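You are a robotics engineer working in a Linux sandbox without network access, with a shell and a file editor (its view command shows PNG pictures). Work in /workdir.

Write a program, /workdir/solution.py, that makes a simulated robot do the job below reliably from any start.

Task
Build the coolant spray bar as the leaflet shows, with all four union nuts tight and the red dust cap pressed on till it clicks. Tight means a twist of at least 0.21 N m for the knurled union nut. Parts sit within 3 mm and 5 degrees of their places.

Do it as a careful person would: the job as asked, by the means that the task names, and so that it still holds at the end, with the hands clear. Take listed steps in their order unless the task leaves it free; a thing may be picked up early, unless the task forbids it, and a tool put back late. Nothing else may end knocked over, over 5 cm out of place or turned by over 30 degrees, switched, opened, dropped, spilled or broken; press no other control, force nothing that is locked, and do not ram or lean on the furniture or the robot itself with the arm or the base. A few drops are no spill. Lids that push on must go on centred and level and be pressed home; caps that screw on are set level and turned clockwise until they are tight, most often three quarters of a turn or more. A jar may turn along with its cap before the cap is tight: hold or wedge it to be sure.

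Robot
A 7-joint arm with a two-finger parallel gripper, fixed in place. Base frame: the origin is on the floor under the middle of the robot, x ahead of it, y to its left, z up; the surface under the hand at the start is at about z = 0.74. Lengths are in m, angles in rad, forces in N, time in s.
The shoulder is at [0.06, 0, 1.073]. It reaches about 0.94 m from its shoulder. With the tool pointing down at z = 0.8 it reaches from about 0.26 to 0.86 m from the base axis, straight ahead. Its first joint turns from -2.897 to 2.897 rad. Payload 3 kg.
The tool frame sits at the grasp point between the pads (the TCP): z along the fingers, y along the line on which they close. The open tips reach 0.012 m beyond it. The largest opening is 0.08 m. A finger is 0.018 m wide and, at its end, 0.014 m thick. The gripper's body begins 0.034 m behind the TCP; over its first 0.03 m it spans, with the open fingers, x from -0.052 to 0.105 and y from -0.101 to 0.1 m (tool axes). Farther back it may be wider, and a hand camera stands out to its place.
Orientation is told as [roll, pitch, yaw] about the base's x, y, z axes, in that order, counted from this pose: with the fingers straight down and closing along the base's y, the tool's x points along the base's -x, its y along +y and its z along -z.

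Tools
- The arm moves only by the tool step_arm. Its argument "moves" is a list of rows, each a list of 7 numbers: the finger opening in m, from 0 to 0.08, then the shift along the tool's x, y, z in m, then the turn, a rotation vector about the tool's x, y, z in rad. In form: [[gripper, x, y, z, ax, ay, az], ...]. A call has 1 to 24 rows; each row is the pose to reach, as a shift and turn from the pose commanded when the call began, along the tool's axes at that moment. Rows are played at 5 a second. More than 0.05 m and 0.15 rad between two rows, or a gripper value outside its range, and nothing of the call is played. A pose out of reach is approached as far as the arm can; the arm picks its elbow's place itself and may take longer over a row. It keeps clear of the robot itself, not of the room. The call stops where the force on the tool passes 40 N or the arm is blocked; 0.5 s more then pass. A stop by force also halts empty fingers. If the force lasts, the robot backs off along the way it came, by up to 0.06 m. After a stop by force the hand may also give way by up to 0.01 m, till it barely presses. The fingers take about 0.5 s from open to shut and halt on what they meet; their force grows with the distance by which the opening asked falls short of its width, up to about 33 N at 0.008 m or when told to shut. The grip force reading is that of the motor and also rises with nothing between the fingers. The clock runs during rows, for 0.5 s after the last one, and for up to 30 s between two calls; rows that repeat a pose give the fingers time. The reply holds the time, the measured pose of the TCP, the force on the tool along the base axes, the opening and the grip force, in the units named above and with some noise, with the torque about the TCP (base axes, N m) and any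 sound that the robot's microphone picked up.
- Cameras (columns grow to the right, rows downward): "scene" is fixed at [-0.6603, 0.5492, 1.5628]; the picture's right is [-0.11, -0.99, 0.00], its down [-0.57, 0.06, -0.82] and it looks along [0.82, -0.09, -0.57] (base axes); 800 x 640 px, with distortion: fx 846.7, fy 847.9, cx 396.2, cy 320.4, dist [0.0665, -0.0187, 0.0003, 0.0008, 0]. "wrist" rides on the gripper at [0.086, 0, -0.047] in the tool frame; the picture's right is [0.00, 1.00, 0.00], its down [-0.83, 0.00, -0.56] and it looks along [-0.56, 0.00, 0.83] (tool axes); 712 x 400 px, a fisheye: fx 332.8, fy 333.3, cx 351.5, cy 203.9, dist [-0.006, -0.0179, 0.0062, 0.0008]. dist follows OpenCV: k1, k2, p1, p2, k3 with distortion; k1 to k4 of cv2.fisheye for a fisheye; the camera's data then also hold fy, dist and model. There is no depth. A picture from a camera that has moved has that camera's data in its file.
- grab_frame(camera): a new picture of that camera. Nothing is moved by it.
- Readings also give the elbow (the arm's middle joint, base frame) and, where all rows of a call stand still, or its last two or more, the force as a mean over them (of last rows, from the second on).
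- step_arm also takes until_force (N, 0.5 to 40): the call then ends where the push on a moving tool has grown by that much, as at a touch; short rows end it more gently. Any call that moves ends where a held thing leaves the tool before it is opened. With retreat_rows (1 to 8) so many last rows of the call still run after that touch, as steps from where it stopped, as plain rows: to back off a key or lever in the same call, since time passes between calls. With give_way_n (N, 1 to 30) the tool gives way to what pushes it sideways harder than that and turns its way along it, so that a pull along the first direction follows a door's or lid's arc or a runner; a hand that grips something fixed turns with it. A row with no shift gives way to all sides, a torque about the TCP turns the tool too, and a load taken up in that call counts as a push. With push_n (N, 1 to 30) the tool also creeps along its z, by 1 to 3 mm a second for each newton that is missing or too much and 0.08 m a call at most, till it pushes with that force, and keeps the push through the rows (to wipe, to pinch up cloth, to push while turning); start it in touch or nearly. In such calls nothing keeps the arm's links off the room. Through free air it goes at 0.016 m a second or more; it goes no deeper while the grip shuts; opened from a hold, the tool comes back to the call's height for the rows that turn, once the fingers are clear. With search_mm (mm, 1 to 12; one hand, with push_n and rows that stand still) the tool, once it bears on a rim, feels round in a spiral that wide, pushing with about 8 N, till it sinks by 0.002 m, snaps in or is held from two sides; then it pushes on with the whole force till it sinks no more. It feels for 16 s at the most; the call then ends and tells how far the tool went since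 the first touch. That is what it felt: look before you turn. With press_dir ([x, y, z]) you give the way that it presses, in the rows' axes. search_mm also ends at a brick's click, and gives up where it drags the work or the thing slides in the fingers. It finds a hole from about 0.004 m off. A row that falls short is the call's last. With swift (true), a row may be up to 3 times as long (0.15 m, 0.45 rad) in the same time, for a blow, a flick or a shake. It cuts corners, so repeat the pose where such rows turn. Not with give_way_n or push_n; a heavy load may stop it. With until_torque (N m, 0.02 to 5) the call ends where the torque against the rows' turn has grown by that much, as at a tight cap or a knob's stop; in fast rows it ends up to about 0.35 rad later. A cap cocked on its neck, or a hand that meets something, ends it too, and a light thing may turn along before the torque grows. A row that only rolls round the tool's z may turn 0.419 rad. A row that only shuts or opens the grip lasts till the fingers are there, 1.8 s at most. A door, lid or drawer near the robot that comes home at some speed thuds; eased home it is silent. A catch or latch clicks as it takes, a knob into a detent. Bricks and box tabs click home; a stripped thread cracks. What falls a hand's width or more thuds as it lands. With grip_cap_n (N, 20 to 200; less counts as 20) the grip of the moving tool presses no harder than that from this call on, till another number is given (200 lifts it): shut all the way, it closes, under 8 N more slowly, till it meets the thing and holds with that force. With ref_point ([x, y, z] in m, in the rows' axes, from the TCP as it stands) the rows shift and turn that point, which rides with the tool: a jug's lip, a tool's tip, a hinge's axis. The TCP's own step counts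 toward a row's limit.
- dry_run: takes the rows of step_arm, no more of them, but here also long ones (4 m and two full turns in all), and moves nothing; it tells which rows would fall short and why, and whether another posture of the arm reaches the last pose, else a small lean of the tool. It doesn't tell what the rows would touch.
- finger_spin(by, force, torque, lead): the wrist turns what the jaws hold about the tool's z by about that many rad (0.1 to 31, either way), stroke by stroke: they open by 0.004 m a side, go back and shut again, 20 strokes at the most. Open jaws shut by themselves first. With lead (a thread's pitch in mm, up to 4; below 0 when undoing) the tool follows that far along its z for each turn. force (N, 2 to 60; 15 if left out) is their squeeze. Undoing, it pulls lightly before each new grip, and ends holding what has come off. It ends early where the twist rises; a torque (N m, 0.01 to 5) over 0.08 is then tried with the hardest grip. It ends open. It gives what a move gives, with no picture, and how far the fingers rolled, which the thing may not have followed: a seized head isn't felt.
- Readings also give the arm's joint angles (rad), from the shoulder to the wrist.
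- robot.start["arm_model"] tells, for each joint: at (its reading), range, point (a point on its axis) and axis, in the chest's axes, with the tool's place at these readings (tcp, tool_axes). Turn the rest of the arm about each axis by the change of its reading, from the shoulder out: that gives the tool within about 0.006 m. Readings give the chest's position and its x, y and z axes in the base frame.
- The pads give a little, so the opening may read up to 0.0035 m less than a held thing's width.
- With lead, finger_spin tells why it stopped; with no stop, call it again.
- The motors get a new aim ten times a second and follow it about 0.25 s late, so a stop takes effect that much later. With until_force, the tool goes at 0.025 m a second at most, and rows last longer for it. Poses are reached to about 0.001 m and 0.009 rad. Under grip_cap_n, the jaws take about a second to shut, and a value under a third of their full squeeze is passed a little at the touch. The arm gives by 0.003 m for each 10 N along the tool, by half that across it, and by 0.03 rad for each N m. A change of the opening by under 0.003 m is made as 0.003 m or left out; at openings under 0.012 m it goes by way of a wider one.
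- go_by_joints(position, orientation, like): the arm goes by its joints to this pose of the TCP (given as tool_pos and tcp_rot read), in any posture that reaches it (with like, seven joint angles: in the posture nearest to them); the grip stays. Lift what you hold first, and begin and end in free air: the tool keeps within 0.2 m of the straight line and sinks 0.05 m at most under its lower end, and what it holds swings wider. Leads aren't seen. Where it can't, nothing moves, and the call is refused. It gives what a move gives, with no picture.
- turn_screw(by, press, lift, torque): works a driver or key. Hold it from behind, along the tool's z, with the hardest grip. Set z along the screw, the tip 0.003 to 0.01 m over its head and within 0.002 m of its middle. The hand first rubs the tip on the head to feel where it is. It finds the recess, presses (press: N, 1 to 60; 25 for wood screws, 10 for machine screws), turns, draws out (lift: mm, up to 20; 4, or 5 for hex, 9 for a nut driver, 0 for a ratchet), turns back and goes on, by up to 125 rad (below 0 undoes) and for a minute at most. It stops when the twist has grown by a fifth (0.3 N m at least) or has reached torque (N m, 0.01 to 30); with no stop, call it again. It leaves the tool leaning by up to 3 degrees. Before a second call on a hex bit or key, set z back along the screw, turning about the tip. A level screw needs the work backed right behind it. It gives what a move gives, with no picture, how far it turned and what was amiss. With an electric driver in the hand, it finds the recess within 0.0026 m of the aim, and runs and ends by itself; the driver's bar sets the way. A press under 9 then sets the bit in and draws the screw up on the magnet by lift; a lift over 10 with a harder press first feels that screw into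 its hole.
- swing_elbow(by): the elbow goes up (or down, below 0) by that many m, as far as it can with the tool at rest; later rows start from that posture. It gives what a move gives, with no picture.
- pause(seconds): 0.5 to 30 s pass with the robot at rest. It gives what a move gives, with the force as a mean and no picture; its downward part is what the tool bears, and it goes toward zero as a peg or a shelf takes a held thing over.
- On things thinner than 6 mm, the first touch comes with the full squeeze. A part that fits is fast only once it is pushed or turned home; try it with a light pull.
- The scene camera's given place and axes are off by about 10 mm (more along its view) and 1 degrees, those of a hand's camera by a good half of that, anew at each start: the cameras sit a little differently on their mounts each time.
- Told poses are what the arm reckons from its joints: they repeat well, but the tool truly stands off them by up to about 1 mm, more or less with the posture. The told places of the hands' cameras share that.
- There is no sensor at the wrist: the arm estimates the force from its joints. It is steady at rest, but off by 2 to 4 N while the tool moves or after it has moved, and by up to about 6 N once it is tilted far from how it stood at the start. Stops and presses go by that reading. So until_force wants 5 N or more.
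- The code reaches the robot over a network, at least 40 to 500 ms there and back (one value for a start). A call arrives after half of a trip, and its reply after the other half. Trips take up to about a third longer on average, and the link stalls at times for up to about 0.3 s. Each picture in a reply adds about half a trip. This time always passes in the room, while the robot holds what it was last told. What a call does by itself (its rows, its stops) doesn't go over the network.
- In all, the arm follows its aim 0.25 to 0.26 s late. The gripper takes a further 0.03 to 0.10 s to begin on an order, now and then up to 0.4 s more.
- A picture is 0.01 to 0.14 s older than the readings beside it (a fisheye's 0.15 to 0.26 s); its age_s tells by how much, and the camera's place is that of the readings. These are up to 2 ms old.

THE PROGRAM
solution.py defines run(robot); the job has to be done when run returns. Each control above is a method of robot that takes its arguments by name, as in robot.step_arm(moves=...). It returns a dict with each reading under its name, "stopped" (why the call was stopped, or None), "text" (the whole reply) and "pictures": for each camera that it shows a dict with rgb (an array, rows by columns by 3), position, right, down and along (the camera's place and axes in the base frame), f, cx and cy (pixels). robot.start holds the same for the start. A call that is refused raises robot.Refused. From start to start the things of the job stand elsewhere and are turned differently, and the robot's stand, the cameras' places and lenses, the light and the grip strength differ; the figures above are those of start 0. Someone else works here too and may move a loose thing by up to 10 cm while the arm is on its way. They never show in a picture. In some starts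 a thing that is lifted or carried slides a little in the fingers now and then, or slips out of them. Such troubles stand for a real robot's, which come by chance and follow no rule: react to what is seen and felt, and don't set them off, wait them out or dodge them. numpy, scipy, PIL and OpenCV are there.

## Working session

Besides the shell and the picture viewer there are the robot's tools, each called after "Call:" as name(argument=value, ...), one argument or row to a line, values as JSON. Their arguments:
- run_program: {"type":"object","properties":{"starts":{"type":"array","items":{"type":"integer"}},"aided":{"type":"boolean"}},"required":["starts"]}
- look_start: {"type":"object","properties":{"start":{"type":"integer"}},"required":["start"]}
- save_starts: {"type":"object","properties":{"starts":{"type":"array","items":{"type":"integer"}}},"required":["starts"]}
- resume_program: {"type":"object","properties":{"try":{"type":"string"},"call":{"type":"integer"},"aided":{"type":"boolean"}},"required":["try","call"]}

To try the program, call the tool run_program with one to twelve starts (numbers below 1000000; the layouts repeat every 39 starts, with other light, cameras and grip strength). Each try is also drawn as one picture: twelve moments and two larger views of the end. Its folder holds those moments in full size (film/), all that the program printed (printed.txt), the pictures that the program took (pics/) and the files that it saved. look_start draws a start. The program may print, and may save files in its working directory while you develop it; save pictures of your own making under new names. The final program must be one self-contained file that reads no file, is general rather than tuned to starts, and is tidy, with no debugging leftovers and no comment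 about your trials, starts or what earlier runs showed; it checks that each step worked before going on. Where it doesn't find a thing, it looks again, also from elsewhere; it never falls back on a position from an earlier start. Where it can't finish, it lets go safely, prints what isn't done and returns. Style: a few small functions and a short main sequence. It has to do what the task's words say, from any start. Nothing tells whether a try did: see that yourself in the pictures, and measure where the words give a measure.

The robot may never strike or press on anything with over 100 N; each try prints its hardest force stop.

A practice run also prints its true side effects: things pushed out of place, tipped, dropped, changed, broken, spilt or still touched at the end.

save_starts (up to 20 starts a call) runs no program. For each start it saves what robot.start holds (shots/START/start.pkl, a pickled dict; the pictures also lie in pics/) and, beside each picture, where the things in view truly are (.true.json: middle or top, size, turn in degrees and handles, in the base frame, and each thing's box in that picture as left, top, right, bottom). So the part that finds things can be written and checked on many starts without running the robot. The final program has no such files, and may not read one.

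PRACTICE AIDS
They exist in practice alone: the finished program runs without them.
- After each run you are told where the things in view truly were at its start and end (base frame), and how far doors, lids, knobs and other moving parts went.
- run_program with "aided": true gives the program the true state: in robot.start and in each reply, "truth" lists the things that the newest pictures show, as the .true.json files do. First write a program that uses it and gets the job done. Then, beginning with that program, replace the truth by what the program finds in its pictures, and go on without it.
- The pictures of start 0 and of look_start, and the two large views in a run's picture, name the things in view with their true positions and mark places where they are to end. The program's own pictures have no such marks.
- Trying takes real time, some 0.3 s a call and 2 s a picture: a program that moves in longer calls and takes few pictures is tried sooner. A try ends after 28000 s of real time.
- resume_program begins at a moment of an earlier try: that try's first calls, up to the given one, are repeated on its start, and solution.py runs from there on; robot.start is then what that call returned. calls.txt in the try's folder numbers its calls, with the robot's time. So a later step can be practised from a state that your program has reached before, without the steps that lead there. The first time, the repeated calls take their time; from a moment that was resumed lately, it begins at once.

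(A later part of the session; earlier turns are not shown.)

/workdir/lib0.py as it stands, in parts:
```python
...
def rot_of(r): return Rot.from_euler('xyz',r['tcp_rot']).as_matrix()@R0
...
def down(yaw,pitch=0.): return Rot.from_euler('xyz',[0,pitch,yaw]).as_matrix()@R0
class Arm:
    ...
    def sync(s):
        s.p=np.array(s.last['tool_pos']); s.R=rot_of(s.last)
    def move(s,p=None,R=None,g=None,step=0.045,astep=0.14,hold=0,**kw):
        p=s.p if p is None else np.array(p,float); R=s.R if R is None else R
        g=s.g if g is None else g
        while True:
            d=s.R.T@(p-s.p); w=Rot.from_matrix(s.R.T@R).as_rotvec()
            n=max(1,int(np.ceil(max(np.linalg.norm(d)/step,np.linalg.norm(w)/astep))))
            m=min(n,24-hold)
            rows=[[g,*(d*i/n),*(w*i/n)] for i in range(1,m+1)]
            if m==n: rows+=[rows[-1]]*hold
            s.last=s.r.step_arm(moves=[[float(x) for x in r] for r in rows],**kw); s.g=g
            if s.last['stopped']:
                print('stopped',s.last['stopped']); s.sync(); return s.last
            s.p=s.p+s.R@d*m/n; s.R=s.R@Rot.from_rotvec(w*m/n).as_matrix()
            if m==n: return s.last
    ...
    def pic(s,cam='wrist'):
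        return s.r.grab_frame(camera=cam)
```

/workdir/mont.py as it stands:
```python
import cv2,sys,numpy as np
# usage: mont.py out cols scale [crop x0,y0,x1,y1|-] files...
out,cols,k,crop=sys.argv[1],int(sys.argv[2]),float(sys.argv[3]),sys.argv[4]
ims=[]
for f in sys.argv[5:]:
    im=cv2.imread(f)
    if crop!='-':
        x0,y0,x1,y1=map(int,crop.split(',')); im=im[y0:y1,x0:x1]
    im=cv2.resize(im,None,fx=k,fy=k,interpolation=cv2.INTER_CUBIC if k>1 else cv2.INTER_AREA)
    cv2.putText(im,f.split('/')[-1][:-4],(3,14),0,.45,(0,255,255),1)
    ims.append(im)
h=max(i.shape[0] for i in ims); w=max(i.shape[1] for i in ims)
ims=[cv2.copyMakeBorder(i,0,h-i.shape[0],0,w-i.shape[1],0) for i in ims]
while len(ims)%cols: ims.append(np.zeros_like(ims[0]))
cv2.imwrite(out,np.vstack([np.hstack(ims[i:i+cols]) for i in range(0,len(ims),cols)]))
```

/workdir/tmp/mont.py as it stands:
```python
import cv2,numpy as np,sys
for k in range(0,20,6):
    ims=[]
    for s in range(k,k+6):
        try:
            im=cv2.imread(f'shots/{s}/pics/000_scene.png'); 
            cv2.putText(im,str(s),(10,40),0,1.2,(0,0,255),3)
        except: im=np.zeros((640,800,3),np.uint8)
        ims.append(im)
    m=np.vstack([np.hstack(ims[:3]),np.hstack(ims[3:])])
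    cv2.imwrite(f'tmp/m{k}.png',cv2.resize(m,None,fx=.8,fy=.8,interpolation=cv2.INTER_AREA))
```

```bash
cd /workdir
cat lib0.py > solution.py; cat >> solution.py <<'E'
def brief(r): 
    extra=[l for l in r['text'].split('\n') if not l.startswith(('time_s','tool_pos','tcp_rot','contact_f','wrist_t','grip_','joint','elbow','chest'))]
    return f"{r['tool_pos']} F{r['contact_force']} T{r['wrist_torque']} w{r['grip_width']} {r['grip_force']} {extra}"
def run(robot):
    a=Arm(robot); f=open('log.txt','w')
    def log(*x): print(*x,file=f,flush=True)
    T=list(robot.start['truth'])
    y=np.radians(-169.0); ex=np.array([np.cos(y),np.sin(y),0]); c=np.array([.4781,.3628,0])
    ports=[c+ex*x for x in(-.088,-.024,.032,.088)]
    Rp=down(y+np.pi*1.0)
    Rp=down(y+np.pi*1.5)
    seq=[('white check valve',0,.014,.779)]+[('blue strainer',i,.014,.779) for i in(1,2,3)]+[('steel hose tail',0,.022,.797)]+[('brass spray jet',i,.008,.797) for i in(1,2,3)]+[('knurled union nut',i,.006,.787) for i in range(4)]+[('red dust cap',0,.005,.826)]
    for name,i,tip,seat in seq:
        t=[t for t in T if t['name']==name][0]; T.remove(t)
        p=np.array(t['centre']); p[2]=t['foot_top_z'][0]+tip+.012
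        R=down(np.arctan2(p[1],p[0]-.06))
        a.move([a.p[0],a.p[1],.89]); a.move([p[0],p[1],.89],R,g=t['size'][0]+.012)
        a.move(p,hold=1); r=a.move(g=0.); log(name,'grip',brief(r))
        a.move([p[0],p[1],.89])
        q=ports[i].copy(); q[2]=.9; a.move(q,Rp)
        q[2]=seat+tip+.012+(.018 if 'nut' not in name or i else .06); r=a.move(q,hold=1); a.pic(); log(' above',brief(r))
        q[2]=seat+tip+.012-.004; r=a.move(q,until_force=7 if 'cap' not in name else 25,step=.003); log(' down',brief(r),'foot',r['tool_pos'][2]-tip-.012)
        a.pic()
        if 'nut' in name:
            for k in range(3):
                r=robot.finger_spin(by=20,force=20,torque=.3,lead=1.5); a.last=r; a.sync(); log(' spin',brief(r))
                if 'twist' in r['text'] or 'tight' in r['text']: break
        r=a.move(g=t['size'][0]+.012); log(' open',brief(r))
        q[2]=.88; r=a.move(q,down(y+np.pi*1.5),hold=1); r=a.pic()
        log(' truth',[(t['centre'],t['tilt'],t['yaw'],t['foot_top_z']) for t in r['truth'] if np.linalg.norm(np.array(t['centre'])[:2]-q[:2])<.02 or 'body' in t['name']])
E
```

```text
(no output)
```

Call:
run_program(
  starts=[27],
  aided=true,
)

```text
start 27: the program ran to its end; ended at 636 s after 179 calls; force stops 0; side effects: spraybar tip on the floor; spraybar nut on the floor; picture: runs/006_start27/film.png
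truly, at the start (base frame, m): spray bar body middle [0.479, 0.362, 0.766], turned -169.0 degrees; white check valve middle [0.347, 0.419, 0.751], turned -58.0 degrees; steel hose tail middle [0.218, 0.486, 0.761], turned -177.0 degrees; blue strainer middle [0.417, 0.5, 0.751], turned -155.0 degrees; brass spray jet middle [0.24, 0.427, 0.752], turned -75.0 degrees; blue strainer middle [0.194, 0.605, 0.756], turned 88.0 degrees; brass spray jet middle [0.378, 0.534, 0.767], turned -84.0 degrees; blue strainer middle [0.28, 0.52, 0.756], turned -10.0 degrees; brass spray jet middle [0.298, 0.375, 0.752], turned 43.0 degrees; knurled union nut middle [0.597, 0.108, 0.769], turned 23.0 degrees; knurled union nut middle [0.717, 0.148, 0.769], turned 152.0 degrees; knurled union nut middle [0.719, 0.323, 0.751], turned -95.0 degrees; knurled union nut middle [0.689, 0.012, 0.769], turned 16.0 degrees; red dust cap middle [0.787, 0.076, 0.767], turned 165.0 degrees; black parts board middle [0.687, 0.117, 0.749], turned -42.0 degrees
truly, at the end (base frame, m): spray bar body middle [0.477, 0.362, 0.766], turned -169.0 degrees; steel hose tail middle [0.593, 0.279, 0.748], turned -143.0 degrees; blue strainer middle [0.457, 0.15, 0.748], turned 149.0 degrees; blue strainer middle [0.436, 0.443, 0.748], turned 150.0 degrees; brass spray jet middle [0.445, 0.356, 0.801], turned 157.0 degrees; brass spray jet middle [0.391, 0.345, 0.81], turned 85.0 degrees; knurled union nut middle [0.564, 0.379, 0.795], turned -83.0 degrees; knurled union nut middle [0.446, 0.356, 0.795], turned 142.0 degrees; knurled union nut middle [0.391, 0.345, 0.795], turned 101.0 degrees; red dust cap middle [0.564, 0.38, 0.816], turned -99.0 degrees; spray bar leaflet middle [0.782, 0.543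, 0.873], turned -58.0 degrees; black parts board middle [0.687, 0.117, 0.749], turned -42.0 degrees; black parts board middle [0.288, 0.573, 0.749], turned -44.0 degrees
stopped stopped in row 7: the force on the tool changed by as much as was asked; the commanded pose now lies on the row's line, as far along as the tool got
stopped stopped in row 2: the force on the tool changed by as much as was asked; the commanded pose now lies on the row's line, as far along as the tool got
stopped stopped in row 4: the force on the tool changed by as much as was asked; the commanded pose now lies on the row's line, as far along as the tool got
stopped stopped in row 5: the force on the tool changed by as much as was asked; the commanded pose now lies on the row's line, as far along as the tool got
stopped stopped in row 8: the force on the tool changed by as much as was asked; the commanded pose now lies on the row's line, as far along as the tool got
stopped stopped in row 7: the force on the tool changed by as much as was asked; the commanded pose now lies on the row's line, as far along as the tool got
stopped stopped in row 8: the force on the tool changed by as much as was asked; the commanded pose now lies on the row's line, as far along as the tool got
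stopped stopped in row 21: the force on the tool changed by as much as was asked; the commanded pose now lies on the row's line, as far along as the tool got
stopped stopped in row 4: the force on the tool changed by as much as was asked; the commanded pose now lies on the row's line, as far along as the tool got
stopped stopped in row 7: the force on the tool changed by as much as was asked; the commanded pose now lies on the row's line, as far along as the tool got
stopped stopped in row 7: the force on the tool changed by as much as was asked; the commanded pose now lies on the row's line, as far along as the tool got
```

```bash
cd /workdir; cat $(ls -d runs/* | tail -1)/log.txt
```

```text
white check valve grip [0.3477, 0.42, 0.7705] F[-1.2, 2.2, 9.9] T[0.2, 0.0, 0.01] w0.0168 30.2 ['mean force: [-0.96, 2.07, 10.01]']
 above [0.5653, 0.3797, 0.8231] F[-1.3, 0.7, -0.1] T[0.05, -0.01, -0.03] w0.0168 30.3 []
 down [0.5647, 0.3806, 0.8092] F[-0.7, 0.1, 2.3] T[0.13, -0.07, 0.06] w0.0168 30.3 ["stopped in row 7: the force on the tool changed by as much as was asked; the commanded pose now lies on the row's line, as far along as the tool got"] foot 0.7832
 open [0.5653, 0.379, 0.8093] F[-1.0, 0.0, 1.4] T[0.21, 0.04, 0.04] w0.0299 0.2 ['mean force: [-1.02, -0.09, 1.65]']
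 truth [([0.479, 0.362, 0.766], 0, -169.0, [0.74, 0.792]), ([0.565, 0.379, 0.79], 0, -13.0, [0.779, 0.801])]
blue strainer grip [0.4191, 0.4999, 0.7705] F[-1.3, -0.5, 8.5] T[-0.02, -0.03, -0.05] w0.0168 30.3 ['mean force: [-0.77, -0.38, 8.7]']
 above [0.5016, 0.3664, 0.823] F[0.4, -0.7, -1.2] T[0.22, 0.07, 0.09] w0.0168 30.6 []
 down [0.5016, 0.3664, 0.8225] F[0.4, -1.0, -1.3] T[0.13, 0.04, -0.02] w0.0168 30.0 ["stopped in row 2: the force on the tool changed by as much as was asked; the commanded pose now lies on the row's line, as far along as the tool got"] foot 0.7965
 open [0.5015, 0.3663, 0.8225] F[0.4, -1.2, -1.3] T[0.14, 0.01, 0.0] w0.0299 0.1 ['mean force: [0.44, -1.07, -1.16]']
 truth [([0.479, 0.362, 0.766], 0, -169.0, [0.74, 0.792]), ([0.503, 0.373, 0.798], 70, -125.0, [0.784, 0.812])]
blue strainer grip [0.1948, 0.6056, 0.7708] F[0.2, 1.0, -1.5] T[0.01, -0.02, -0.07] w0.017 29.5 ['mean force: [0.26, 0.93, -1.54]']
 above [0.4469, 0.3562, 0.8229] F[0.6, 0.9, -1.1] T[-0.11, 0.05, 0.06] w0.017 30.2 []
 down [0.4472, 0.3568, 0.8177] F[-0.7, 0.5, 0.6] T[0.06, 0.14, -0.09] w0.017 30.1 ["stopped in row 4: the force on the tool changed by as much as was asked; the commanded pose now lies on the row's line, as far along as the tool got"] foot 0.7917
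 open [0.4472, 0.3568, 0.8177] F[-0.1, 0.5, -0.6] T[0.05, 0.07, -0.08] w0.0299 0.0 ['mean force: [0.04, 0.45, -0.6]']
 truth [([0.479, 0.362, 0.766], 0, -169.0, [0.74, 0.792])]
blue strainer grip [0.279, 0.5189, 0.7708] F[0.1, -1.5, -1.2] T[0.21, 0.08, 0.0] w0.0173 30.3 ['mean force: [0.27, -1.48, -1.03]']
 above [0.3908, 0.3457, 0.8228] F[0.1, -1.7, -1.0] T[0.15, 0.29, 0.04] w0.0173 30.3 []
 down [0.3924, 0.3457, 0.8159] F[0.3, -2.4, 0.3] T[0.21, -0.02, -0.04] w0.0173 29.9 ["stopped in row 5: the force on the tool changed by as much as was asked; the commanded pose now lies on the row's line, as far along as the tool got"] foot 0.7898999999999999
 open [0.3915, 0.3462, 0.816] F[0.3, -2.0, -0.2] T[0.3, 0.03, 0.01] w0.0301 0.1 ['mean force: [0.27, -2.12, -0.25]']
 truth [([0.479, 0.362, 0.766], 0, -169.0, [0.74, 0.792]), ([0.392, 0.346, 0.79], 0, 26.0, [0.779, 0.801])]
steel hose tail grip [0.2166, 0.4856, 0.7745] F[0.7, 0.7, -1.0] T[-0.15, 0.26, 0.02] w0.011 30.1 ['mean force: [0.61, 0.73, -0.87]']
 above [0.5634, 0.3803, 0.8486] F[-0.5, 0.0, -0.8] T[-0.01, 0.02, 0.02] w0.011 30.3 []
 down [0.5638, 0.3808, 0.8354] F[-0.6, 1.4, -0.6] T[0.0, -0.02, 0.12] w0.011 30.0 ["stopped in row 8: the force on the tool changed by as much as was asked; the commanded pose now lies on the row's line, as far along as the tool got"] foot 0.8014
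 open [0.5633, 0.3799, 0.8354] F[-0.2, 1.9, -1.1] T[0.06, 0.0, 0.07] w0.0299 0.0 ['mean force: [-0.2, 1.75, -1.06]']
 truth [([0.479, 0.362, 0.766], 0, -169.0, [0.74, 0.792]), ([0.565, 0.379, 0.79], 0, -13.0, [0.779, 0.801])]
brass spray jet grip [0.2396, 0.427, 0.7603] F[-0.1, -2.1, -0.5] T[0.21, 0.03, 0.1] w0.011 29.8 ['mean force: [-0.08, -2.09, -0.63]']
 above [0.5014, 0.3662, 0.835] F[0.3, -2.4, -0.5] T[0.29, 0.05, 0.04] w0.011 29.6 []
 down [0.5023, 0.3666, 0.8237] F[0.5, -1.7, 0.4] T[0.17, 0.13, 0.14] w0.011 30.4 ["stopped in row 7: the force on the tool changed by as much as was asked; the commanded pose now lies on the row's line, as far along as the tool got"] foot 0.8037
 open [0.5014, 0.367, 0.8227] F[1.5, -0.9, -1.6] T[0.22, 0.2, 0.16] w0.0301 0.1 ['mean force: [0.93, -1.11, -1.16]']
 truth [([0.479, 0.362, 0.766], 0, -169.0, [0.74, 0.792]), ([0.503, 0.371, 0.798], 42, -114.0, [0.783, 0.813])]
brass spray jet grip [0.3763, 0.5348, 0.7735] F[-1.3, 1.6, 2.9] T[0.12, 0.02, 0.01] w0.011 30.3 ['mean force: [-1.25, 0.7, 2.51]']
 above [0.4458, 0.3571, 0.8347] F[-0.9, -1.1, -0.5] T[0.16, 0.0, 0.12] w0.011 30.3 []
 down [0.4456, 0.3567, 0.8126] F[-0.5, -1.1, -0.3] T[0.2, 0.02, -0.07] w0.011 30.3 [] foot 0.7926
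 open [0.4455, 0.3567, 0.8126] F[-0.4, -1.1, -0.1] T[0.2, 0.04, -0.06] w0.0301 0.0 ['mean force: [-0.43, -1.14, -0.15]']
 truth [([0.479, 0.362, 0.766], 0, -169.0, [0.74, 0.792]), ([0.449, 0.355, 0.802], 38, -50.0, [0.786, 0.819])]
brass spray jet grip [0.2968, 0.3744, 0.7591] F[0.9, -2.8, 0.5] T[0.28, 0.17, 0.07] w0.011 30.0 ['mean force: [1.15, -2.71, 0.0]']
 above [0.3905, 0.3461, 0.8343] F[-0.1, -2.3, -0.4] T[0.25, 0.0, 0.04] w0.011 30.1 []
 down [0.3912, 0.3456, 0.8201] F[0.2, -2.1, 2.1] T[0.17, 0.11, 0.08] w0.011 30.1 ["stopped in row 8: the force on the tool changed by as much as was asked; the commanded pose now lies on the row's line, as far along as the tool got"] foot 0.8001
 open [0.3912, 0.3456, 0.8201] F[0.6, -1.5, 0.5] T[0.14, 0.1, 0.09] w0.0301 0.0 ['mean force: [0.55, -1.65, 0.7]']
 truth [([0.479, 0.362, 0.766], 0, -169.0, [0.74, 0.792]), ([0.392, 0.346, 0.79], 0, 27.0, [0.779, 0.801]), ([0.392, 0.346, 0.81], 0, 86.0, [0.797, 0.822])]
knurled union nut grip [0.596, 0.1083, 0.7748] F[0.0, -1.5, -0.7] T[0.31, 0.22, 0.01] w0.0292 30.5 ['mean force: [0.08, -1.67, -0.64]']
 above [0.5637, 0.3799, 0.8651] F[-0.7, -0.4, -0.3] T[0.12, 0.1, 0.08] w0.0292 30.1 []
 down [0.5643, 0.3802, 0.8068] F[0.1, 0.6, -3.7] T[0.11, 0.06, 0.03] w0.0292 29.7 ["stopped in row 21: the force on the tool changed by as much as was asked; the commanded pose now lies on the row's line, as far along as the tool got"] foot 0.7888
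 spin [0.5644, 0.3791, 0.8074] F[0.1, -0.6, -0.4] T[0.18, -0.03, 0.0] w0.0453 0.1 ['mean force: [-0.18, -0.43, -0.52]', 'fingers rolled: 19.024', 'strokes: 7']
 spin [0.5645, 0.3793, 0.8047] F[0.3, -0.1, -0.3] T[0.06, 0.06, 0.05] w0.0453 0.0 ['mean force: [0.17, -0.29, -0.31]', 'fingers rolled: 11.292', 'strokes: 6', 'stopped: the twist at the wrist rose to the torque asked for']
 open [0.5645, 0.3793, 0.8047] F[-0.1, -0.4, -0.1] T[0.07, 0.0, 0.05] w0.0421 0.1 ['mean force: [0.11, -0.26, -0.29]']
 truth [([0.478, 0.362, 0.766], 0, -169.0, [0.74, 0.792]), ([0.564, 0.379, 0.79], 0, -14.0, [0.779, 0.801]), ([0.564, 0.379, 0.795], 0, -83.0, [0.784, 0.807])]
knurled union nut grip [0.7161, 0.1478, 0.7754] F[-0.1, 0.1, 0.4] T[-0.11, -0.06, 0.06] w0.0292 29.9 ['mean force: [-0.1, 0.11, 0.43]']
 above [0.502, 0.3683, 0.8238] F[1.4, 2.7, 2.2] T[-0.07, 0.09, 0.14] w0.0292 29.4 []
 down [0.5024, 0.3687, 0.8217] F[0.4, 1.1, -0.2] T[0.13, 0.01, 0.18] w0.0292 29.8 ["stopped in row 4: the force on the tool changed by as much as was asked; the commanded pose now lies on the row's line, as far along as the tool got"] foot 0.8037
 spin [0.5007, 0.3657, 0.8176] F[-0.2, -1.2, 1.3] T[0.14, 0.18, -0.07] w0.0 15.2 ['mean force: [-0.3, -1.11, 1.07]', 'heard: thud, thud, thud', 'fingers rolled: 3.491', 'strokes: 2', 'stopped: the grip shut on nothing']
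 spin [0.5007, 0.3657, 0.8176] F[-0.3, -1.0, 1.0] T[0.15, 0.15, -0.06] w0.0 15.1 ['mean force: [-0.29, -1.14, 1.07]', 'fingers rolled: 0.0', 'strokes: 0', 'stopped: the jaws are shut, and hold nothing']
 spin [0.5007, 0.3657, 0.8176] F[-0.3, -1.1, 1.1] T[0.15, 0.16, -0.05] w0.0 14.9 ['mean force: [-0.28, -1.15, 1.06]', 'fingers rolled: 0.0', 'strokes: 0', 'stopped: the jaws are shut, and hold nothing']
 open [0.5007, 0.3657, 0.8176] F[-0.1, -1.2, 1.0] T[0.15, 0.17, -0.06] w0.0421 0.0 ['mean force: [-0.26, -1.15, 1.1]']
 truth [([0.478, 0.362, 0.766], 0, -169.0, [0.74, 0.792])]
knurled union nut grip [0.7189, 0.3231, 0.7578] F[-0.4, 0.3, 0.8] T[-0.12, -0.04, 0.07] w0.0292 30.1 ['mean force: [-0.47, 0.24, 0.69]']
 above [0.4462, 0.3572, 0.8226] F[0.2, -0.3, -0.9] T[-0.07, 0.09, 0.22] w0.0292 30.1 []
 down [0.4471, 0.3567, 0.8104] F[-0.8, -1.6, 1.5] T[0.29, -0.04, 0.07] w0.0292 30.2 ["stopped in row 7: the force on the tool changed by as much as was asked; the commanded pose now lies on the row's line, as far along as the tool got"] foot 0.7924
 spin [0.4463, 0.3565, 0.8077] F[0.5, -0.8, 0.3] T[0.17, 0.17, 0.19] w0.0453 0.2 ['mean force: [0.6, -0.69, 0.27]', 'fingers rolled: 19.199', 'strokes: 7']
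 spin [0.4469, 0.3568, 0.8036] F[0.7, -0.7, 1.0] T[0.25, 0.23, 0.04] w0.0453 0.0 ['mean force: [0.56, -1.31, 1.39]', 'fingers rolled: 15.708', 'strokes: 6']
 spin [0.4465, 0.3572, 0.8035] F[0.8, 0.0, 0.3] T[0.01, 0.19, -0.04] w0.0453 0.0 ['mean force: [0.79, -0.07, 0.35]', 'fingers rolled: 3.456', 'strokes: 5', 'stopped: the twist at the wrist rose to the torque asked for']
 open [0.4465, 0.3572, 0.8035] F[0.6, -0.1, 0.4] T[0.02, 0.16, -0.02] w0.0423 0.0 ['mean force: [0.79, -0.07, 0.32]']
 truth [([0.478, 0.363, 0.766], 0, -169.0, [0.74, 0.792]), ([0.446, 0.357, 0.801], 0, 157.0, [0.788, 0.813]), ([0.446, 0.357, 0.795], 0, 141.0, [0.784, 0.807])]
knurled union nut grip [0.688, 0.0114, 0.7759] F[0.4, -1.5, 0.1] T[0.14, -0.02, 0.01] w0.0294 30.5 ['mean force: [0.6, -1.37, 0.13]']
 above [0.3911, 0.3462, 0.8236] F[-0.6, 0.0, -1.1] T[-0.05, -0.08, 0.01] w0.0294 30.4 []
 down [0.3914, 0.3458, 0.8078] F[-1.5, -0.3, 0.5] T[0.15, -0.29, 0.07] w0.0294 29.9 ["stopped in row 7: the force on the tool changed by as much as was asked; the commanded pose now lies on the row's line, as far along as the tool got"] foot 0.7898
 spin [0.3911, 0.3459, 0.8034] F[0.8, -0.2, 0.5] T[0.01, 0.13, 0.16] w0.0455 0.0 ['mean force: [0.66, -0.15, 0.44]', 'fingers rolled: 19.199', 'strokes: 7']
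 spin [0.3911, 0.3458, 0.8024] F[0.7, 0.2, 1.1] T[0.19, 0.03, 0.11] w0.046 0.0 ['mean force: [0.64, 0.46, 1.32]', 'fingers rolled: 6.353', 'strokes: 6', 'stopped: the twist at the wrist rose to the torque asked for']
 open [0.3911, 0.3458, 0.8024] F[0.8, 0.4, 1.6] T[0.14, 0.05, 0.1] w0.0421 0.1 ['mean force: [0.67, 0.4, 1.34]']
 truth [([0.477, 0.362, 0.766], 0, -169.0, [0.74, 0.792]), ([0.391, 0.345, 0.79], 0, 26.0, [0.779, 0.801]), ([0.391, 0.345, 0.81], 0, 85.0, [0.797, 0.822]), ([0.391, 0.345, 0.795], 0, 101.0, [0.784, 0.807])]
red dust cap grip [0.7869, 0.0757, 0.7755] F[0.7, 0.1, -0.3] T[0.07, 0.18, 0.06] w0.0161 30.3 ['mean force: [0.79, 0.01, -0.17]']
 above [0.564, 0.3798, 0.8613] F[2.4, 0.3, 0.3] T[-0.01, 0.4, 0.01] w0.0161 29.9 []
 down [0.5647, 0.3794, 0.8388] F[0.8, 1.8, 1.2] T[-0.24, 0.06, 0.15] w0.0161 30.6 [] foot 0.8218
 open [0.5647, 0.3794, 0.8388] F[1.1, 2.0, 1.2] T[-0.22, 0.05, 0.12] w0.0292 0.2 ['mean force: [0.94, 1.87, 1.17]']
 truth [([0.477, 0.362, 0.766], 0, -169.0, [0.74, 0.792]), ([0.563, 0.379, 0.79], 0, -14.0, [0.779, 0.801]), ([0.564, 0.379, 0.795], 0, -83.0, [0.784, 0.807]), ([0.564, 0.38, 0.816], 0, -99.0, [0.807, 0.825])]
```

```bash
cd /workdir; ls runs/006_start27/pics | grep wrist.png | wc -l; grep -n spin runs/006_start27/calls.txt -B1 | head -20; python3 mont.py tmp/c.png 5 2.2 262,200,442,400 $(ls runs/006_start27/pics/*wrist.png | sed -n '2,4p;11,16p;23,25p;35,37p')
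```

```text
40
114-114 128.8 s grab_frame
115:115 191.6 s finger_spin
116:116 251.4 s finger_spin
--
129-129 269.4 s grab_frame
130:130 292.1 s finger_spin
131:131 294.1 s finger_spin
132:132 296.2 s finger_spin
--
145-145 312.3 s grab_frame
146:146 376.4 s finger_spin
147:147 437.9 s finger_spin
148:148 482.9 s finger_spin
--
161-161 500.3 s grab_frame
162:162 564.6 s finger_spin
163:163 617.0 s finger_spin
```

View /workdir/tmp/c.png

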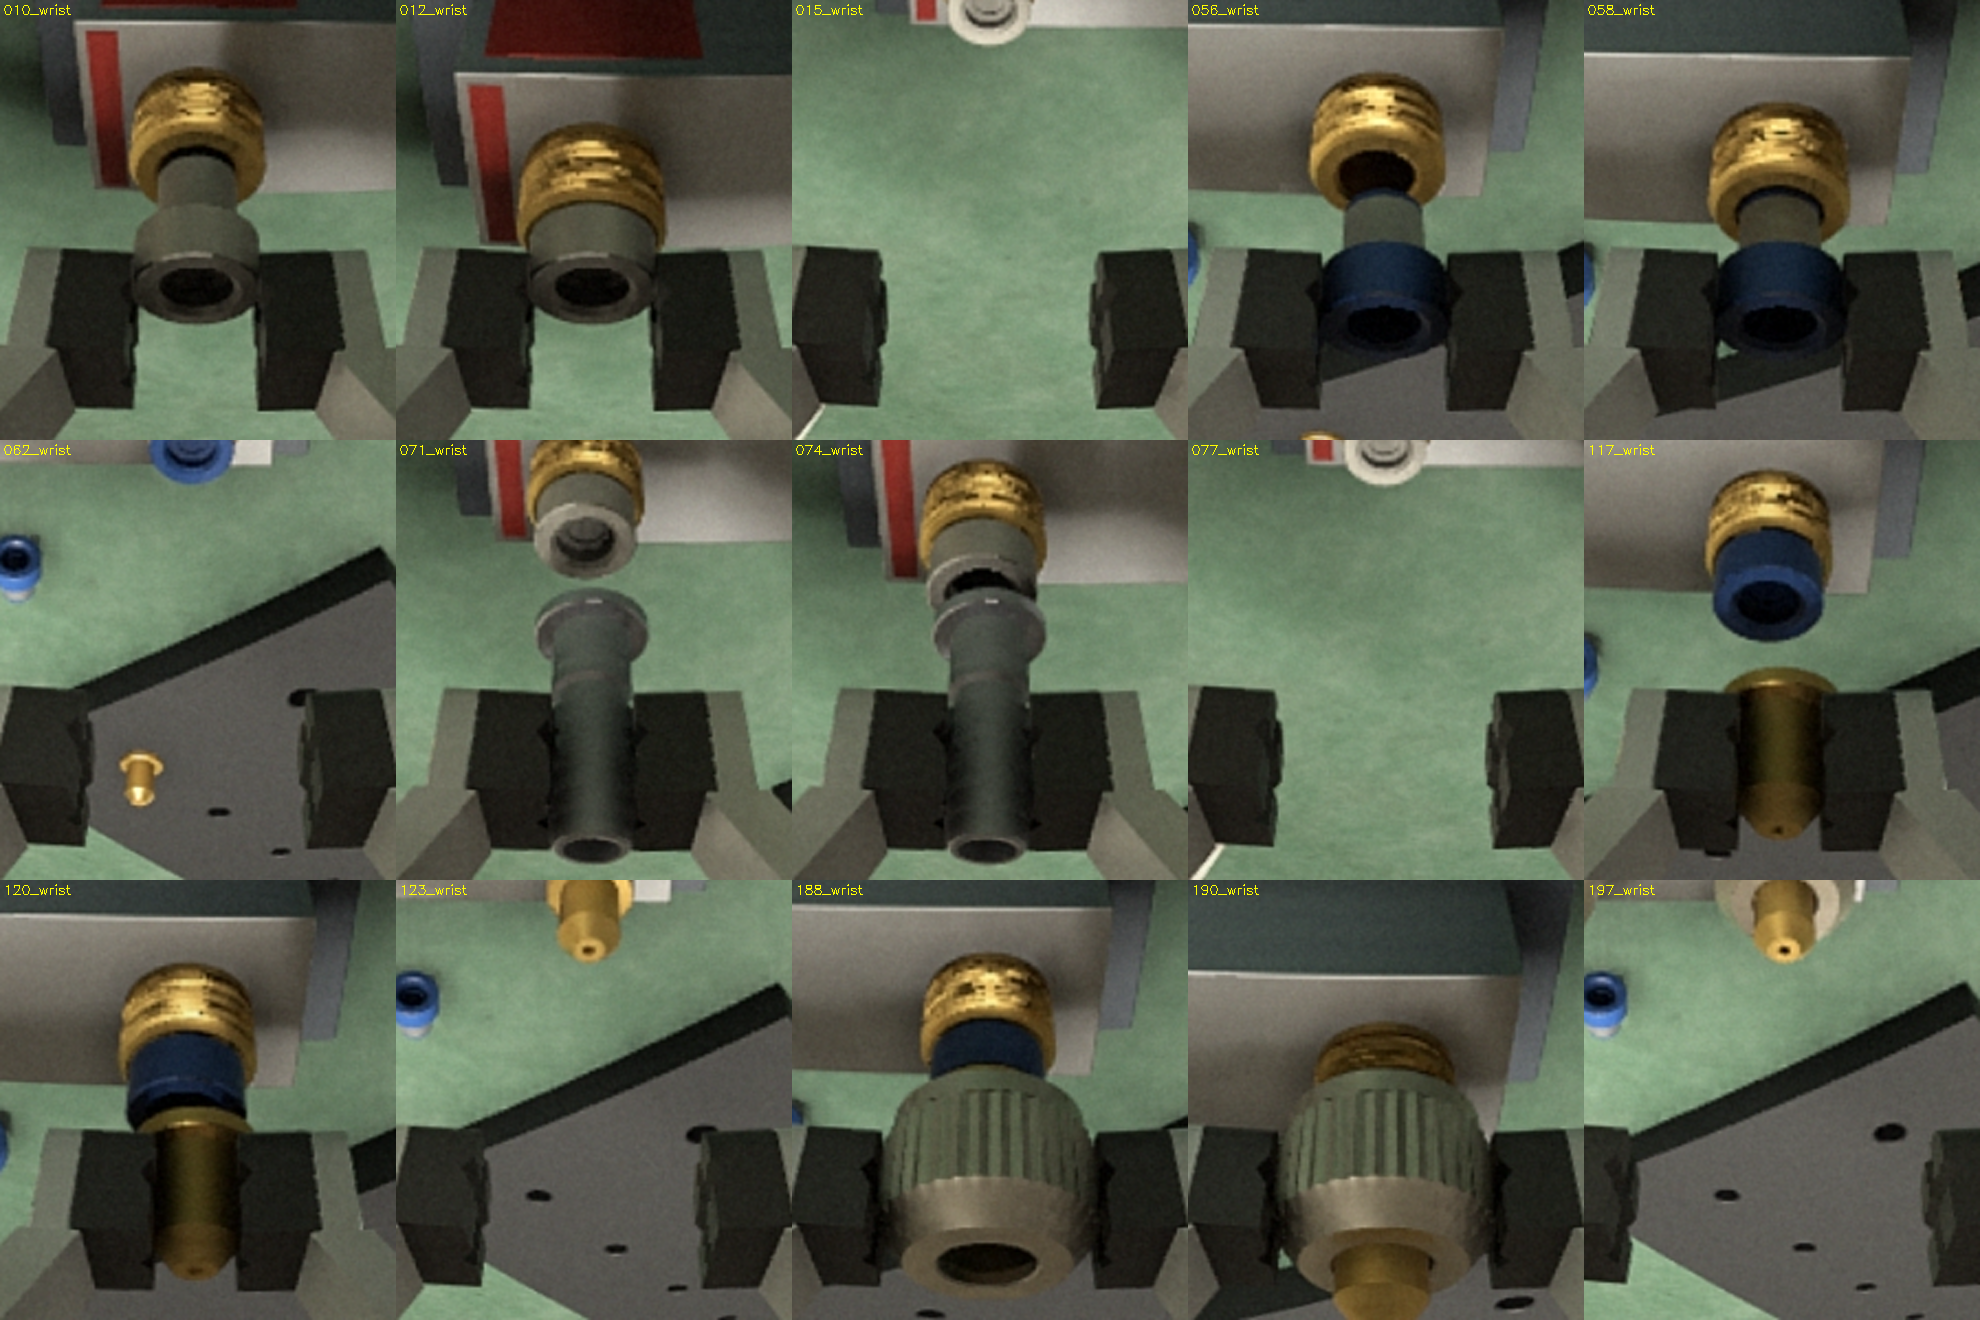

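```bash
cd /workdir; sed -i "s/print('stopped',s.last\['stopped'\]); //" lib0.py; cat >> lib0.py <<'E'
def brief(r): 
    extra=[l[:70] for l in r['text'].split('\n') if not l.startswith(('time_s','tool_pos','tcp_rot','contact_f','wrist_t','grip_','joint','elbow','chest'))]
    return f"{r['tool_pos']} F{r['contact_force']} w{r['grip_width']} {extra}"
LOG=open('log.txt','w')
def log(*x): print(*x,file=LOG,flush=True)
np.set_printoptions(precision=2,suppress=True,linewidth=200)
E
cat lib0.py > solution.py; cat >> solution.py <<'E'
def run(robot):
    a=Arm(robot)
    def err(tag):
        r=a.last; log(tag,(np.array(r['tool_pos'])-a.p)*1000,Rot.from_matrix(rot_of(r)@a.R.T).as_rotvec()*1000,r['contact_force'])
    p=np.array([.5,.25,.86]); R=down(.5)
    a.move(p,R); err('arrive')
    for i in range(4): a.move(); err('stay')
    for i in range(2): a.last=robot.pause(seconds=1); err('pause')
    for i in range(2): a.move(hold=5); err('stay5')
    for i in range(6): a.move(a.p+[.0003,0,0]); err('+.3x')
    for i in range(6): a.move(a.p+[-.0003,0,0]); err('-.3x')
    for i in range(5): a.move(a.p+[0,0,-.002]); err('-2z')
    for i in range(3): a.move(a.p+[0,0,-.005],step=.0005); err('-5z slow')
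    for i in range(3): a.move(a.p+[0,0,-.005],step=.001,until_force=6); err('-5z force')
    for k in range(3):
        a.move(p+[.05*k,0.05,.05]); a.move(p+[.05*k,0,0]); err('arrive')
        for i in range(4):
            a.move(a.p+(p+[.05*k,0,0]-a.last['tool_pos'])*.8); log('  servo',(a.last['tool_pos']-p-[.05*k,0,0])*1000)
    log(a.last['text'])
E
```

```text
(no output)
```

Call:
run_program(
  starts=[27],
)

```text
start 27: the program ran to its end; ended at 55 s after 50 calls; force stops 0; side effects: none; picture: runs/007_start27/film.png
truly, at the start (base frame, m): spray bar body middle [0.479, 0.362, 0.766], turned -169.0 degrees; white check valve middle [0.347, 0.419, 0.751], turned -58.0 degrees; steel hose tail middle [0.218, 0.486, 0.761], turned -177.0 degrees; blue strainer middle [0.417, 0.5, 0.751], turned -155.0 degrees; brass spray jet middle [0.24, 0.427, 0.752], turned -75.0 degrees; blue strainer middle [0.194, 0.605, 0.756], turned 88.0 degrees; brass spray jet middle [0.378, 0.534, 0.767], turned -84.0 degrees; blue strainer middle [0.28, 0.52, 0.756], turned -10.0 degrees; brass spray jet middle [0.298, 0.375, 0.752], turned 43.0 degrees; knurled union nut middle [0.597, 0.108, 0.769], turned 23.0 degrees; knurled union nut middle [0.717, 0.148, 0.769], turned 152.0 degrees; knurled union nut middle [0.719, 0.323, 0.751], turned -95.0 degrees; knurled union nut middle [0.689, 0.012, 0.769], turned 16.0 degrees; red dust cap middle [0.787, 0.076, 0.767], turned 165.0 degrees; black parts board middle [0.687, 0.117, 0.749], turned -42.0 degrees
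truly, at the end (base frame, m): spray bar body middle [0.479, 0.362, 0.766], turned -169.0 degrees; white check valve middle [0.347, 0.419, 0.751], turned -58.0 degrees; steel hose tail middle [0.218, 0.486, 0.761], turned -177.0 degrees; blue strainer middle [0.417, 0.5, 0.751], turned -155.0 degrees; brass spray jet middle [0.24, 0.427, 0.752], turned -75.0 degrees; blue strainer middle [0.194, 0.605, 0.756], turned 88.0 degrees; brass spray jet middle [0.378, 0.534, 0.767], turned -84.0 degrees; blue strainer middle [0.28, 0.52, 0.756], turned -10.0 degrees; brass spray jet middle [0.298, 0.375, 0.752], turned 43.0 degrees; knurled union nut middle [0.597, 0.108, 0.769], turned 23.0 degrees; knurled union nut middle [0.717, 0.148, 0.769], turned 152.0 degrees; knurled union nut middle [0.719, 0.323, 0.751], turned -95.0 degrees; knurled union nut middle [0.689, 0.012, 0.769], turned 16.0 degrees; red dust cap middle [0.787, 0.076, 0.767], turned 165.0 degrees; black parts board middle [0.687, 0.117, 0.749], turned -42.0 degrees; spray bar leaflet middle [0.782, 0.543, 0.873], turned -58.0 degrees
```

```bash
cd /workdir; cat $(ls -d runs/* | tail -1)/log.txt
```

```text
arrive [-0.1 -0.2 -0.1] [1.27 1.84 4.  ] [-0.1, -1.3, 0.5]
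stay [ 0.2 -0.3 -0.1] [ 3.59 -0.31  3.  ] [-1.1, -1.1, 0.3]
stay [ 0.3 -0.3 -0.1] [ 3.59 -0.31  3.  ] [-0.9, -1.2, 0.5]
stay [ 0.3 -0.3 -0.1] [ 3.59 -0.31  3.  ] [-1.0, -1.2, 0.5]
stay [ 0.3 -0.3 -0.1] [ 3.59 -0.31  3.  ] [-0.9, -1.4, 0.4]
pause [ 0.3 -0.3 -0.1] [ 3.59 -0.31  3.  ] [-0.9, -1.1, 0.3]
pause [ 0.3 -0.3 -0.1] [ 3.59 -0.31  3.  ] [-1.2, -1.3, 0.6]
stay5 [ 0.3 -0.3 -0.1] [ 3.59 -0.31  3.  ] [-1.0, -1.3, 0.4]
stay5 [ 0.3 -0.3 -0.1] [ 3.59 -0.31  3.  ] [-1.1, -1.1, 0.3]
+.3x [ 0.  -0.3 -0.1] [ 3.59 -0.31  3.  ] [-0.9, -1.3, 0.5]
+.3x [-0.3 -0.3 -0.1] [ 3.59 -0.31  3.  ] [-1.0, -1.1, 0.3]
+.3x [ 1.  -0.2 -0.2] [ 3.59 -0.31  3.  ] [-0.9, -1.5, 0.6]
+.3x [ 0.6 -0.2 -0.2] [ 3.59 -0.31  3.  ] [-0.8, -1.5, 0.6]
+.3x [ 0.4 -0.2 -0.2] [ 3.59 -0.31  3.  ] [-0.8, -1.4, 0.6]
+.3x [ 0.  -0.2 -0.2] [ 3.59 -0.31  3.  ] [-0.8, -1.6, 0.6]
-.3x [ 0.3 -0.2 -0.2] [ 3.59 -0.31  3.  ] [-0.8, -1.4, 0.4]
-.3x [ 0.7 -0.2 -0.2] [ 3.59 -0.31  3.  ] [-0.8, -1.5, 0.6]
-.3x [ 0.9 -0.2 -0.2] [ 3.59 -0.31  3.  ] [-0.9, -1.4, 0.7]
-.3x [ 1.3 -0.2 -0.2] [ 3.59 -0.31  3.  ] [-0.7, -1.6, 0.5]
-.3x [ 0.4  0.4 -0.1] [ 3.59 -0.31  3.  ] [-0.6, -1.1, 0.6]
-.3x [ 0.4 -0.3 -0.1] [ 3.59 -0.31  3.  ] [-0.1, -1.3, 0.5]
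-2z [ 0.3 -0.3 -0.1] [ 3.59 -0.31  3.  ] [0.2, -1.5, 1.1]
-2z [ 0.3 -0.3 -0.2] [ 3.59 -0.31  3.  ] [0.4, -0.6, 1.0]
-2z [ 0.2 -0.3 -0.1] [ 3.59 -0.31  3.  ] [0.1, -0.7, 1.1]
-2z [ 0.2 -0.1  0. ] [ 3.59 -0.31  3.  ] [0.1, -0.8, 1.0]
-2z [ 0.2 -0.1 -0.1] [ 3.59 -0.31  3.  ] [-0.5, -1.1, 1.0]
-5z slow [ 0.2  0.  -0.1] [ 3.59 -0.31  3.  ] [-0.5, -0.3, 1.0]
-5z slow [ 0.  -0.4  0.2] [ 3.59 -0.31  3.  ] [-1.1, -1.2, 0.0]
-5z slow [ 0.2 -0.2 -0.1] [ 3.59 -0.31  3.  ] [-1.0, -1.7, 1.5]
-5z force [ 0.1 -0.3  0.2] [ 3.59 -0.31  3.  ] [-1.1, -0.9, 1.1]
-5z force [ 0.2 -0.2 -0.1] [ 3.59 -0.31  3.  ] [-1.1, -1.3, 1.3]
-5z force [ 0.7 -0.3  0.1] [ 3.59 -0.31  3.  ] [-1.6, -1.2, 0.5]
arrive [ 0.5  0.3 -0.4] [5.35 0.65 4.  ] [-0.7, 0.9, 0.1]
  servo [0.1 0.  0. ]
  servo [0.2 0.  0. ]
  servo [-0.4 -1.  -0.1]
  servo [0.2 0.1 0.1]
arrive [ 0.  -0.1  0.1] [5.35 0.65 3.  ] [1.1, 2.4, -0.1]
  servo [ 0.1 -0.1  0.3]
  servo [ 0.1 -0.1  0.3]
  servo [-0.1  0.  -0.7]
  servo [ 0.  -0.1  0.2]
arrive [0.4 0.4 0.4] [ 6.31 -1.1   4.01] [-0.5, -0.5, 0.2]
  servo [-0.  -0.9 -0.5]
  servo [ 0.3 -0.1  0.1]
  servo [-0.7  0.4  0. ]
  servo [ 0.5 -0.3 -0.1]
time_s: 54.8
tool_pos: [0.6005, 0.2497, 0.8599]
tcp_rot: [0.003, -0.002, 0.503]
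contact_force: [0.3, -1.7, -0.5]
wrist_torque: [0.19, 0.03, -0.02]
grip_width: 0.08
grip_force: 0.1
joint angles: [0.173, 0.457, 0.262, 2.049, -0.183, 0.656, 0.052]
elbow: [0.2641, 0.0571, 1.3211]
joints allow a turn about the tool's z of: [2.793, -4.189]
chest position: [-0.0001, -0.0001, 1.0729]
chest axes: [[1.0, 0.0, 0.0], [0.0, 1.0, 0.0], [0.0, 0.0, 1.0]]
```

```bash
cd /workdir; cat lib0.py > solution.py; cat >> solution.py <<'E'
def run(robot):
    a=Arm(robot); rng=np.random.default_rng(0)
    def e(p): return (np.array(a.last['tool_pos'])-p)*1000
    for mode in range(5):
      log('mode',mode)
      for k in range(5):
        b=rng.uniform(.2,.9); r=rng.uniform(.5,.75)
        p=np.array([.06+r*np.cos(b),r*np.sin(b),.89]); 
        if r>.6: p=np.array([.06+r*np.cos(b-.6),r*np.sin(b-.6),.89])
        R=down(b+rng.uniform(-1,1))
        a.move(p+[0,0,.03],R); a.move(p); out=[e(p)]
        for i in range(5):
            dz=np.array([0,0,-.003]); c=(p-a.last['tool_pos'])*(mode in(1,3,4)); p=p+dz
            if mode<2: a.move(a.p+dz+c)
            elif mode<4: a.move(a.p+dz+c,until_force=6)
            else: a.move(a.p+dz+c,step=.0011)
            out.append(e(p))
        log(*[' '.join('%4.1f'%x for x in o)+' |' for o in out],Rot.from_matrix(rot_of(a.last)@a.R.T).as_rotvec()*1000)
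E
```

```text
(no output)
```

Call:
run_program(
  starts=[27],
)

```text
start 27: the program ran to its end; ended at 195 s after 175 calls; force stops 0; side effects: none; picture: runs/008_start27/film.png
truly, at the start (base frame, m): spray bar body middle [0.479, 0.362, 0.766], turned -169.0 degrees; white check valve middle [0.347, 0.419, 0.751], turned -58.0 degrees; steel hose tail middle [0.218, 0.486, 0.761], turned -177.0 degrees; blue strainer middle [0.417, 0.5, 0.751], turned -155.0 degrees; brass spray jet middle [0.24, 0.427, 0.752], turned -75.0 degrees; blue strainer middle [0.194, 0.605, 0.756], turned 88.0 degrees; brass spray jet middle [0.378, 0.534, 0.767], turned -84.0 degrees; blue strainer middle [0.28, 0.52, 0.756], turned -10.0 degrees; brass spray jet middle [0.298, 0.375, 0.752], turned 43.0 degrees; knurled union nut middle [0.597, 0.108, 0.769], turned 23.0 degrees; knurled union nut middle [0.717, 0.148, 0.769], turned 152.0 degrees; knurled union nut middle [0.719, 0.323, 0.751], turned -95.0 degrees; knurled union nut middle [0.689, 0.012, 0.769], turned 16.0 degrees; red dust cap middle [0.787, 0.076, 0.767], turned 165.0 degrees; black parts board middle [0.687, 0.117, 0.749], turned -42.0 degrees
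truly, at the end (base frame, m): spray bar body middle [0.479, 0.362, 0.766], turned -169.0 degrees; white check valve middle [0.347, 0.419, 0.751], turned -58.0 degrees; steel hose tail middle [0.218, 0.486, 0.761], turned -177.0 degrees; blue strainer middle [0.417, 0.5, 0.751], turned -155.0 degrees; brass spray jet middle [0.24, 0.427, 0.752], turned -75.0 degrees; blue strainer middle [0.194, 0.605, 0.756], turned 88.0 degrees; brass spray jet middle [0.378, 0.534, 0.767], turned -84.0 degrees; blue strainer middle [0.28, 0.52, 0.756], turned -10.0 degrees; brass spray jet middle [0.298, 0.375, 0.752], turned 43.0 degrees; knurled union nut middle [0.597, 0.108, 0.769], turned 23.0 degrees; knurled union nut middle [0.717, 0.148, 0.769], turned 152.0 degrees; knurled union nut middle [0.719, 0.323, 0.751], turned -95.0 degrees; knurled union nut middle [0.689, 0.012, 0.769], turned 16.0 degrees; red dust cap middle [0.787, 0.076, 0.767], turned 165.0 degrees; black parts board middle [0.687, 0.117, 0.749], turned -42.0 degrees; duster middle [0.993, 0.097, 0.757], its own corners [[1.088, 0.093, 0.741], [1.059, 0.172, 0.749], [0.897, 0.065, 0.741], [1.015, -0.012, 0.741]], 27% lying open
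```

```bash
cd /workdir; cat $(ls -d runs/* | tail -1)/log.txt
```

```text
mode 0
-0.3  0.1  0.3 | -0.0 -0.2 -0.4 |  0.1 -0.4  0.4 |  0.3 -0.1 -0.2 |  0.3 -0.2  0.0 |  0.2 -0.1  0.2 | [ 2.89 -0.81  0.18]
 0.3 -1.3 -0.1 |  0.3 -0.5  0.2 |  0.4 -0.5 -0.2 |  0.5 -0.5  0.3 |  0.5 -0.6  0.0 |  0.4 -0.5  0.3 | [-2.04 -3.44 -0.08]
 0.4  0.2  0.3 |  0.1 -0.8  0.1 | -0.2 -0.8 -0.1 | -0.2 -0.6 -0.2 |  0.0 -0.8  0.1 |  0.2 -0.8  0.6 | [-3.02 -2.62  3.1 ]
 0.5 -0.2  0.2 |  0.4 -0.2  0.3 |  0.5  0.0  0.0 |  0.3 -0.3  0.1 |  0.0 -0.4  0.3 | -0.2 -0.4  0.2 | [ 3.39  2.55 -0.03]
-0.1 -0.5  0.2 |  0.4 -0.6  0.2 |  0.3 -0.4 -0.3 |  0.2 -0.3  0.3 |  0.3 -0.5 -0.3 |  0.1 -0.4 -0.5 | [ 1.9  -0.61 -1.49]
mode 1
 0.1  0.2  0.2 | -0.3 -1.3  0.2 |  0.7 -0.0 -0.1 | -0.2  0.8 -0.6 |  0.1 -0.8  0.0 | -0.2  0.8  0.7 | [ 1.97  3.02 -0.88]
 0.3 -0.5  0.9 | -0.0 -0.7 -1.1 |  0.4  0.8  0.4 | -0.5 -0.3 -0.4 | -0.6 -0.1  0.2 |  0.4 -0.5 -0.2 | [ 2.74  0.7  -0.44]
-0.0 -0.6  0.2 |  0.8  0.4  0.0 | -1.3 -0.4 -0.6 |  0.5 -0.0  0.9 |  0.5  0.1  0.1 | -0.5  0.7 -0.5 | [-1.65  2.5   3.62]
 0.5 -0.3  0.0 | -0.5  0.0 -0.2 | -0.0  0.0  0.3 | -0.2  0.0  0.1 |  0.2 -0.1 -0.4 |  0.6 -0.4  0.3 | [-2.   -0.1  -4.19]
 0.1  0.1  1.3 | -0.0 -0.2 -1.1 | -0.3 -0.3  0.2 | -0.2 -0.2 -0.1 |  0.7 -0.2  0.0 | -0.0 -0.3  0.4 | [-1.11  2.6  -0.51]
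mode 2
 0.4 -0.0  0.5 |  0.2 -0.6  0.2 |  0.3 -0.8 -0.2 |  0.1 -0.6 -0.3 |  0.2 -0.7  0.1 |  0.0 -0.4  0.1 | [ 5.09  1.76 -1.11]
 0.3  0.0  0.5 | -0.1 -0.1  0.2 |  0.1 -0.1  0.5 |  0.2 -0.1  0.1 |  0.2  0.1  0.0 |  0.3  0.3  0.3 | [ 2.21  2.85 -2.53]
 0.1  0.3  0.8 | -0.1  0.2  0.3 | -0.1  0.6  0.5 | -0.2  0.3  0.4 |  0.2  0.1  0.3 |  0.1  0.2  0.1 | [-1.65  2.3  -2.17]
 1.0  0.1  0.5 | -0.0 -0.3  0.3 |  0.2  0.2 -0.1 |  0.1  0.1 -0.3 |  0.3  0.1 -0.4 |  0.1  0.2  0.5 | [-0.28  2.99 -0.2 ]
-0.0  0.1 -0.1 |  0.2 -0.1  0.2 |  0.7  0.3  0.0 |  0.5  0.4  0.0 |  0.6  0.3 -0.1 |  0.8  0.5  0.3 | [-3.69 -1.55 -4.25]
mode 3
-0.5  0.3  0.7 |  0.6 -0.7 -0.7 | -0.1  0.4 -0.8 |  0.1  0.3  1.0 | -0.1 -0.2 -0.1 | -0.2 -0.2 -0.1 | [ 3.42 -4.16 -3.57]
 0.1  0.5  0.0 |  0.2 -0.6  0.0 |  0.2 -0.1 -0.2 | -0.1  0.1 -0.4 | -0.0  0.3  0.6 | -0.1  0.2  0.1 | [-2.68 -2.97  4.99]
 0.3  0.3 -0.3 |  0.3 -0.0  0.7 | -0.4 -0.0  0.0 | -0.2  0.3 -0.1 |  0.6 -0.3  0.2 | -0.4  0.6 -0.4 | [0.98 1.74 2.31]
-0.2 -0.1  0.3 | -0.1 -0.1 -0.5 |  0.1  0.2  0.2 |  1.0 -0.4  0.3 | -0.3  0.5  0.0 |  0.6  0.2 -0.2 | [-1.89 -0.66 -0.96]
-0.3 -0.2 -0.6 |  0.3  0.5  0.7 |  0.5 -0.0  0.1 | -0.5  0.4 -0.4 | -0.2 -0.0 -0.1 |  0.3 -0.3  0.0 | [-3.68  2.54 -1.47]
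mode 4
 0.2  0.3  0.4 |  0.2 -0.5 -0.4 | -0.2  0.4 -0.2 | -0.2  0.5  1.0 |  0.1 -0.3 -0.6 |  0.3 -0.4  0.1 | [ 1.89 -0.66  2.31]
-0.9  0.3  0.5 |  1.1 -0.0 -0.3 | -0.2 -0.4  0.4 |  0.3  0.3 -0.5 |  0.1  0.1  0.2 | -0.8  0.4 -0.5 | [-1.16 -1.63  0.78]
 1.0  0.6  0.8 | -0.0 -0.3 -0.5 | -0.6 -0.3 -0.2 | -0.1  0.7  0.3 |  0.7 -0.3 -0.6 | -0.2  0.3  0.4 | [-3.85 -2.27  0.11]
 0.2 -0.0  0.2 | -0.1  0.2  0.1 |  0.3  0.4 -0.4 |  0.1  0.3  0.1 | -0.2 -0.9  0.6 |  0.1  0.3 -0.8 | [-0.95  2.66 -2.16]
 0.7  0.3  0.9 |  0.2  0.4 -0.4 | -0.3 -0.3 -0.5 | -0.2 -0.1  0.3 |  0.1  0.1 -0.1 |  0.2  0.2  0.3 | [ 1.46 -2.62  0.94]
```

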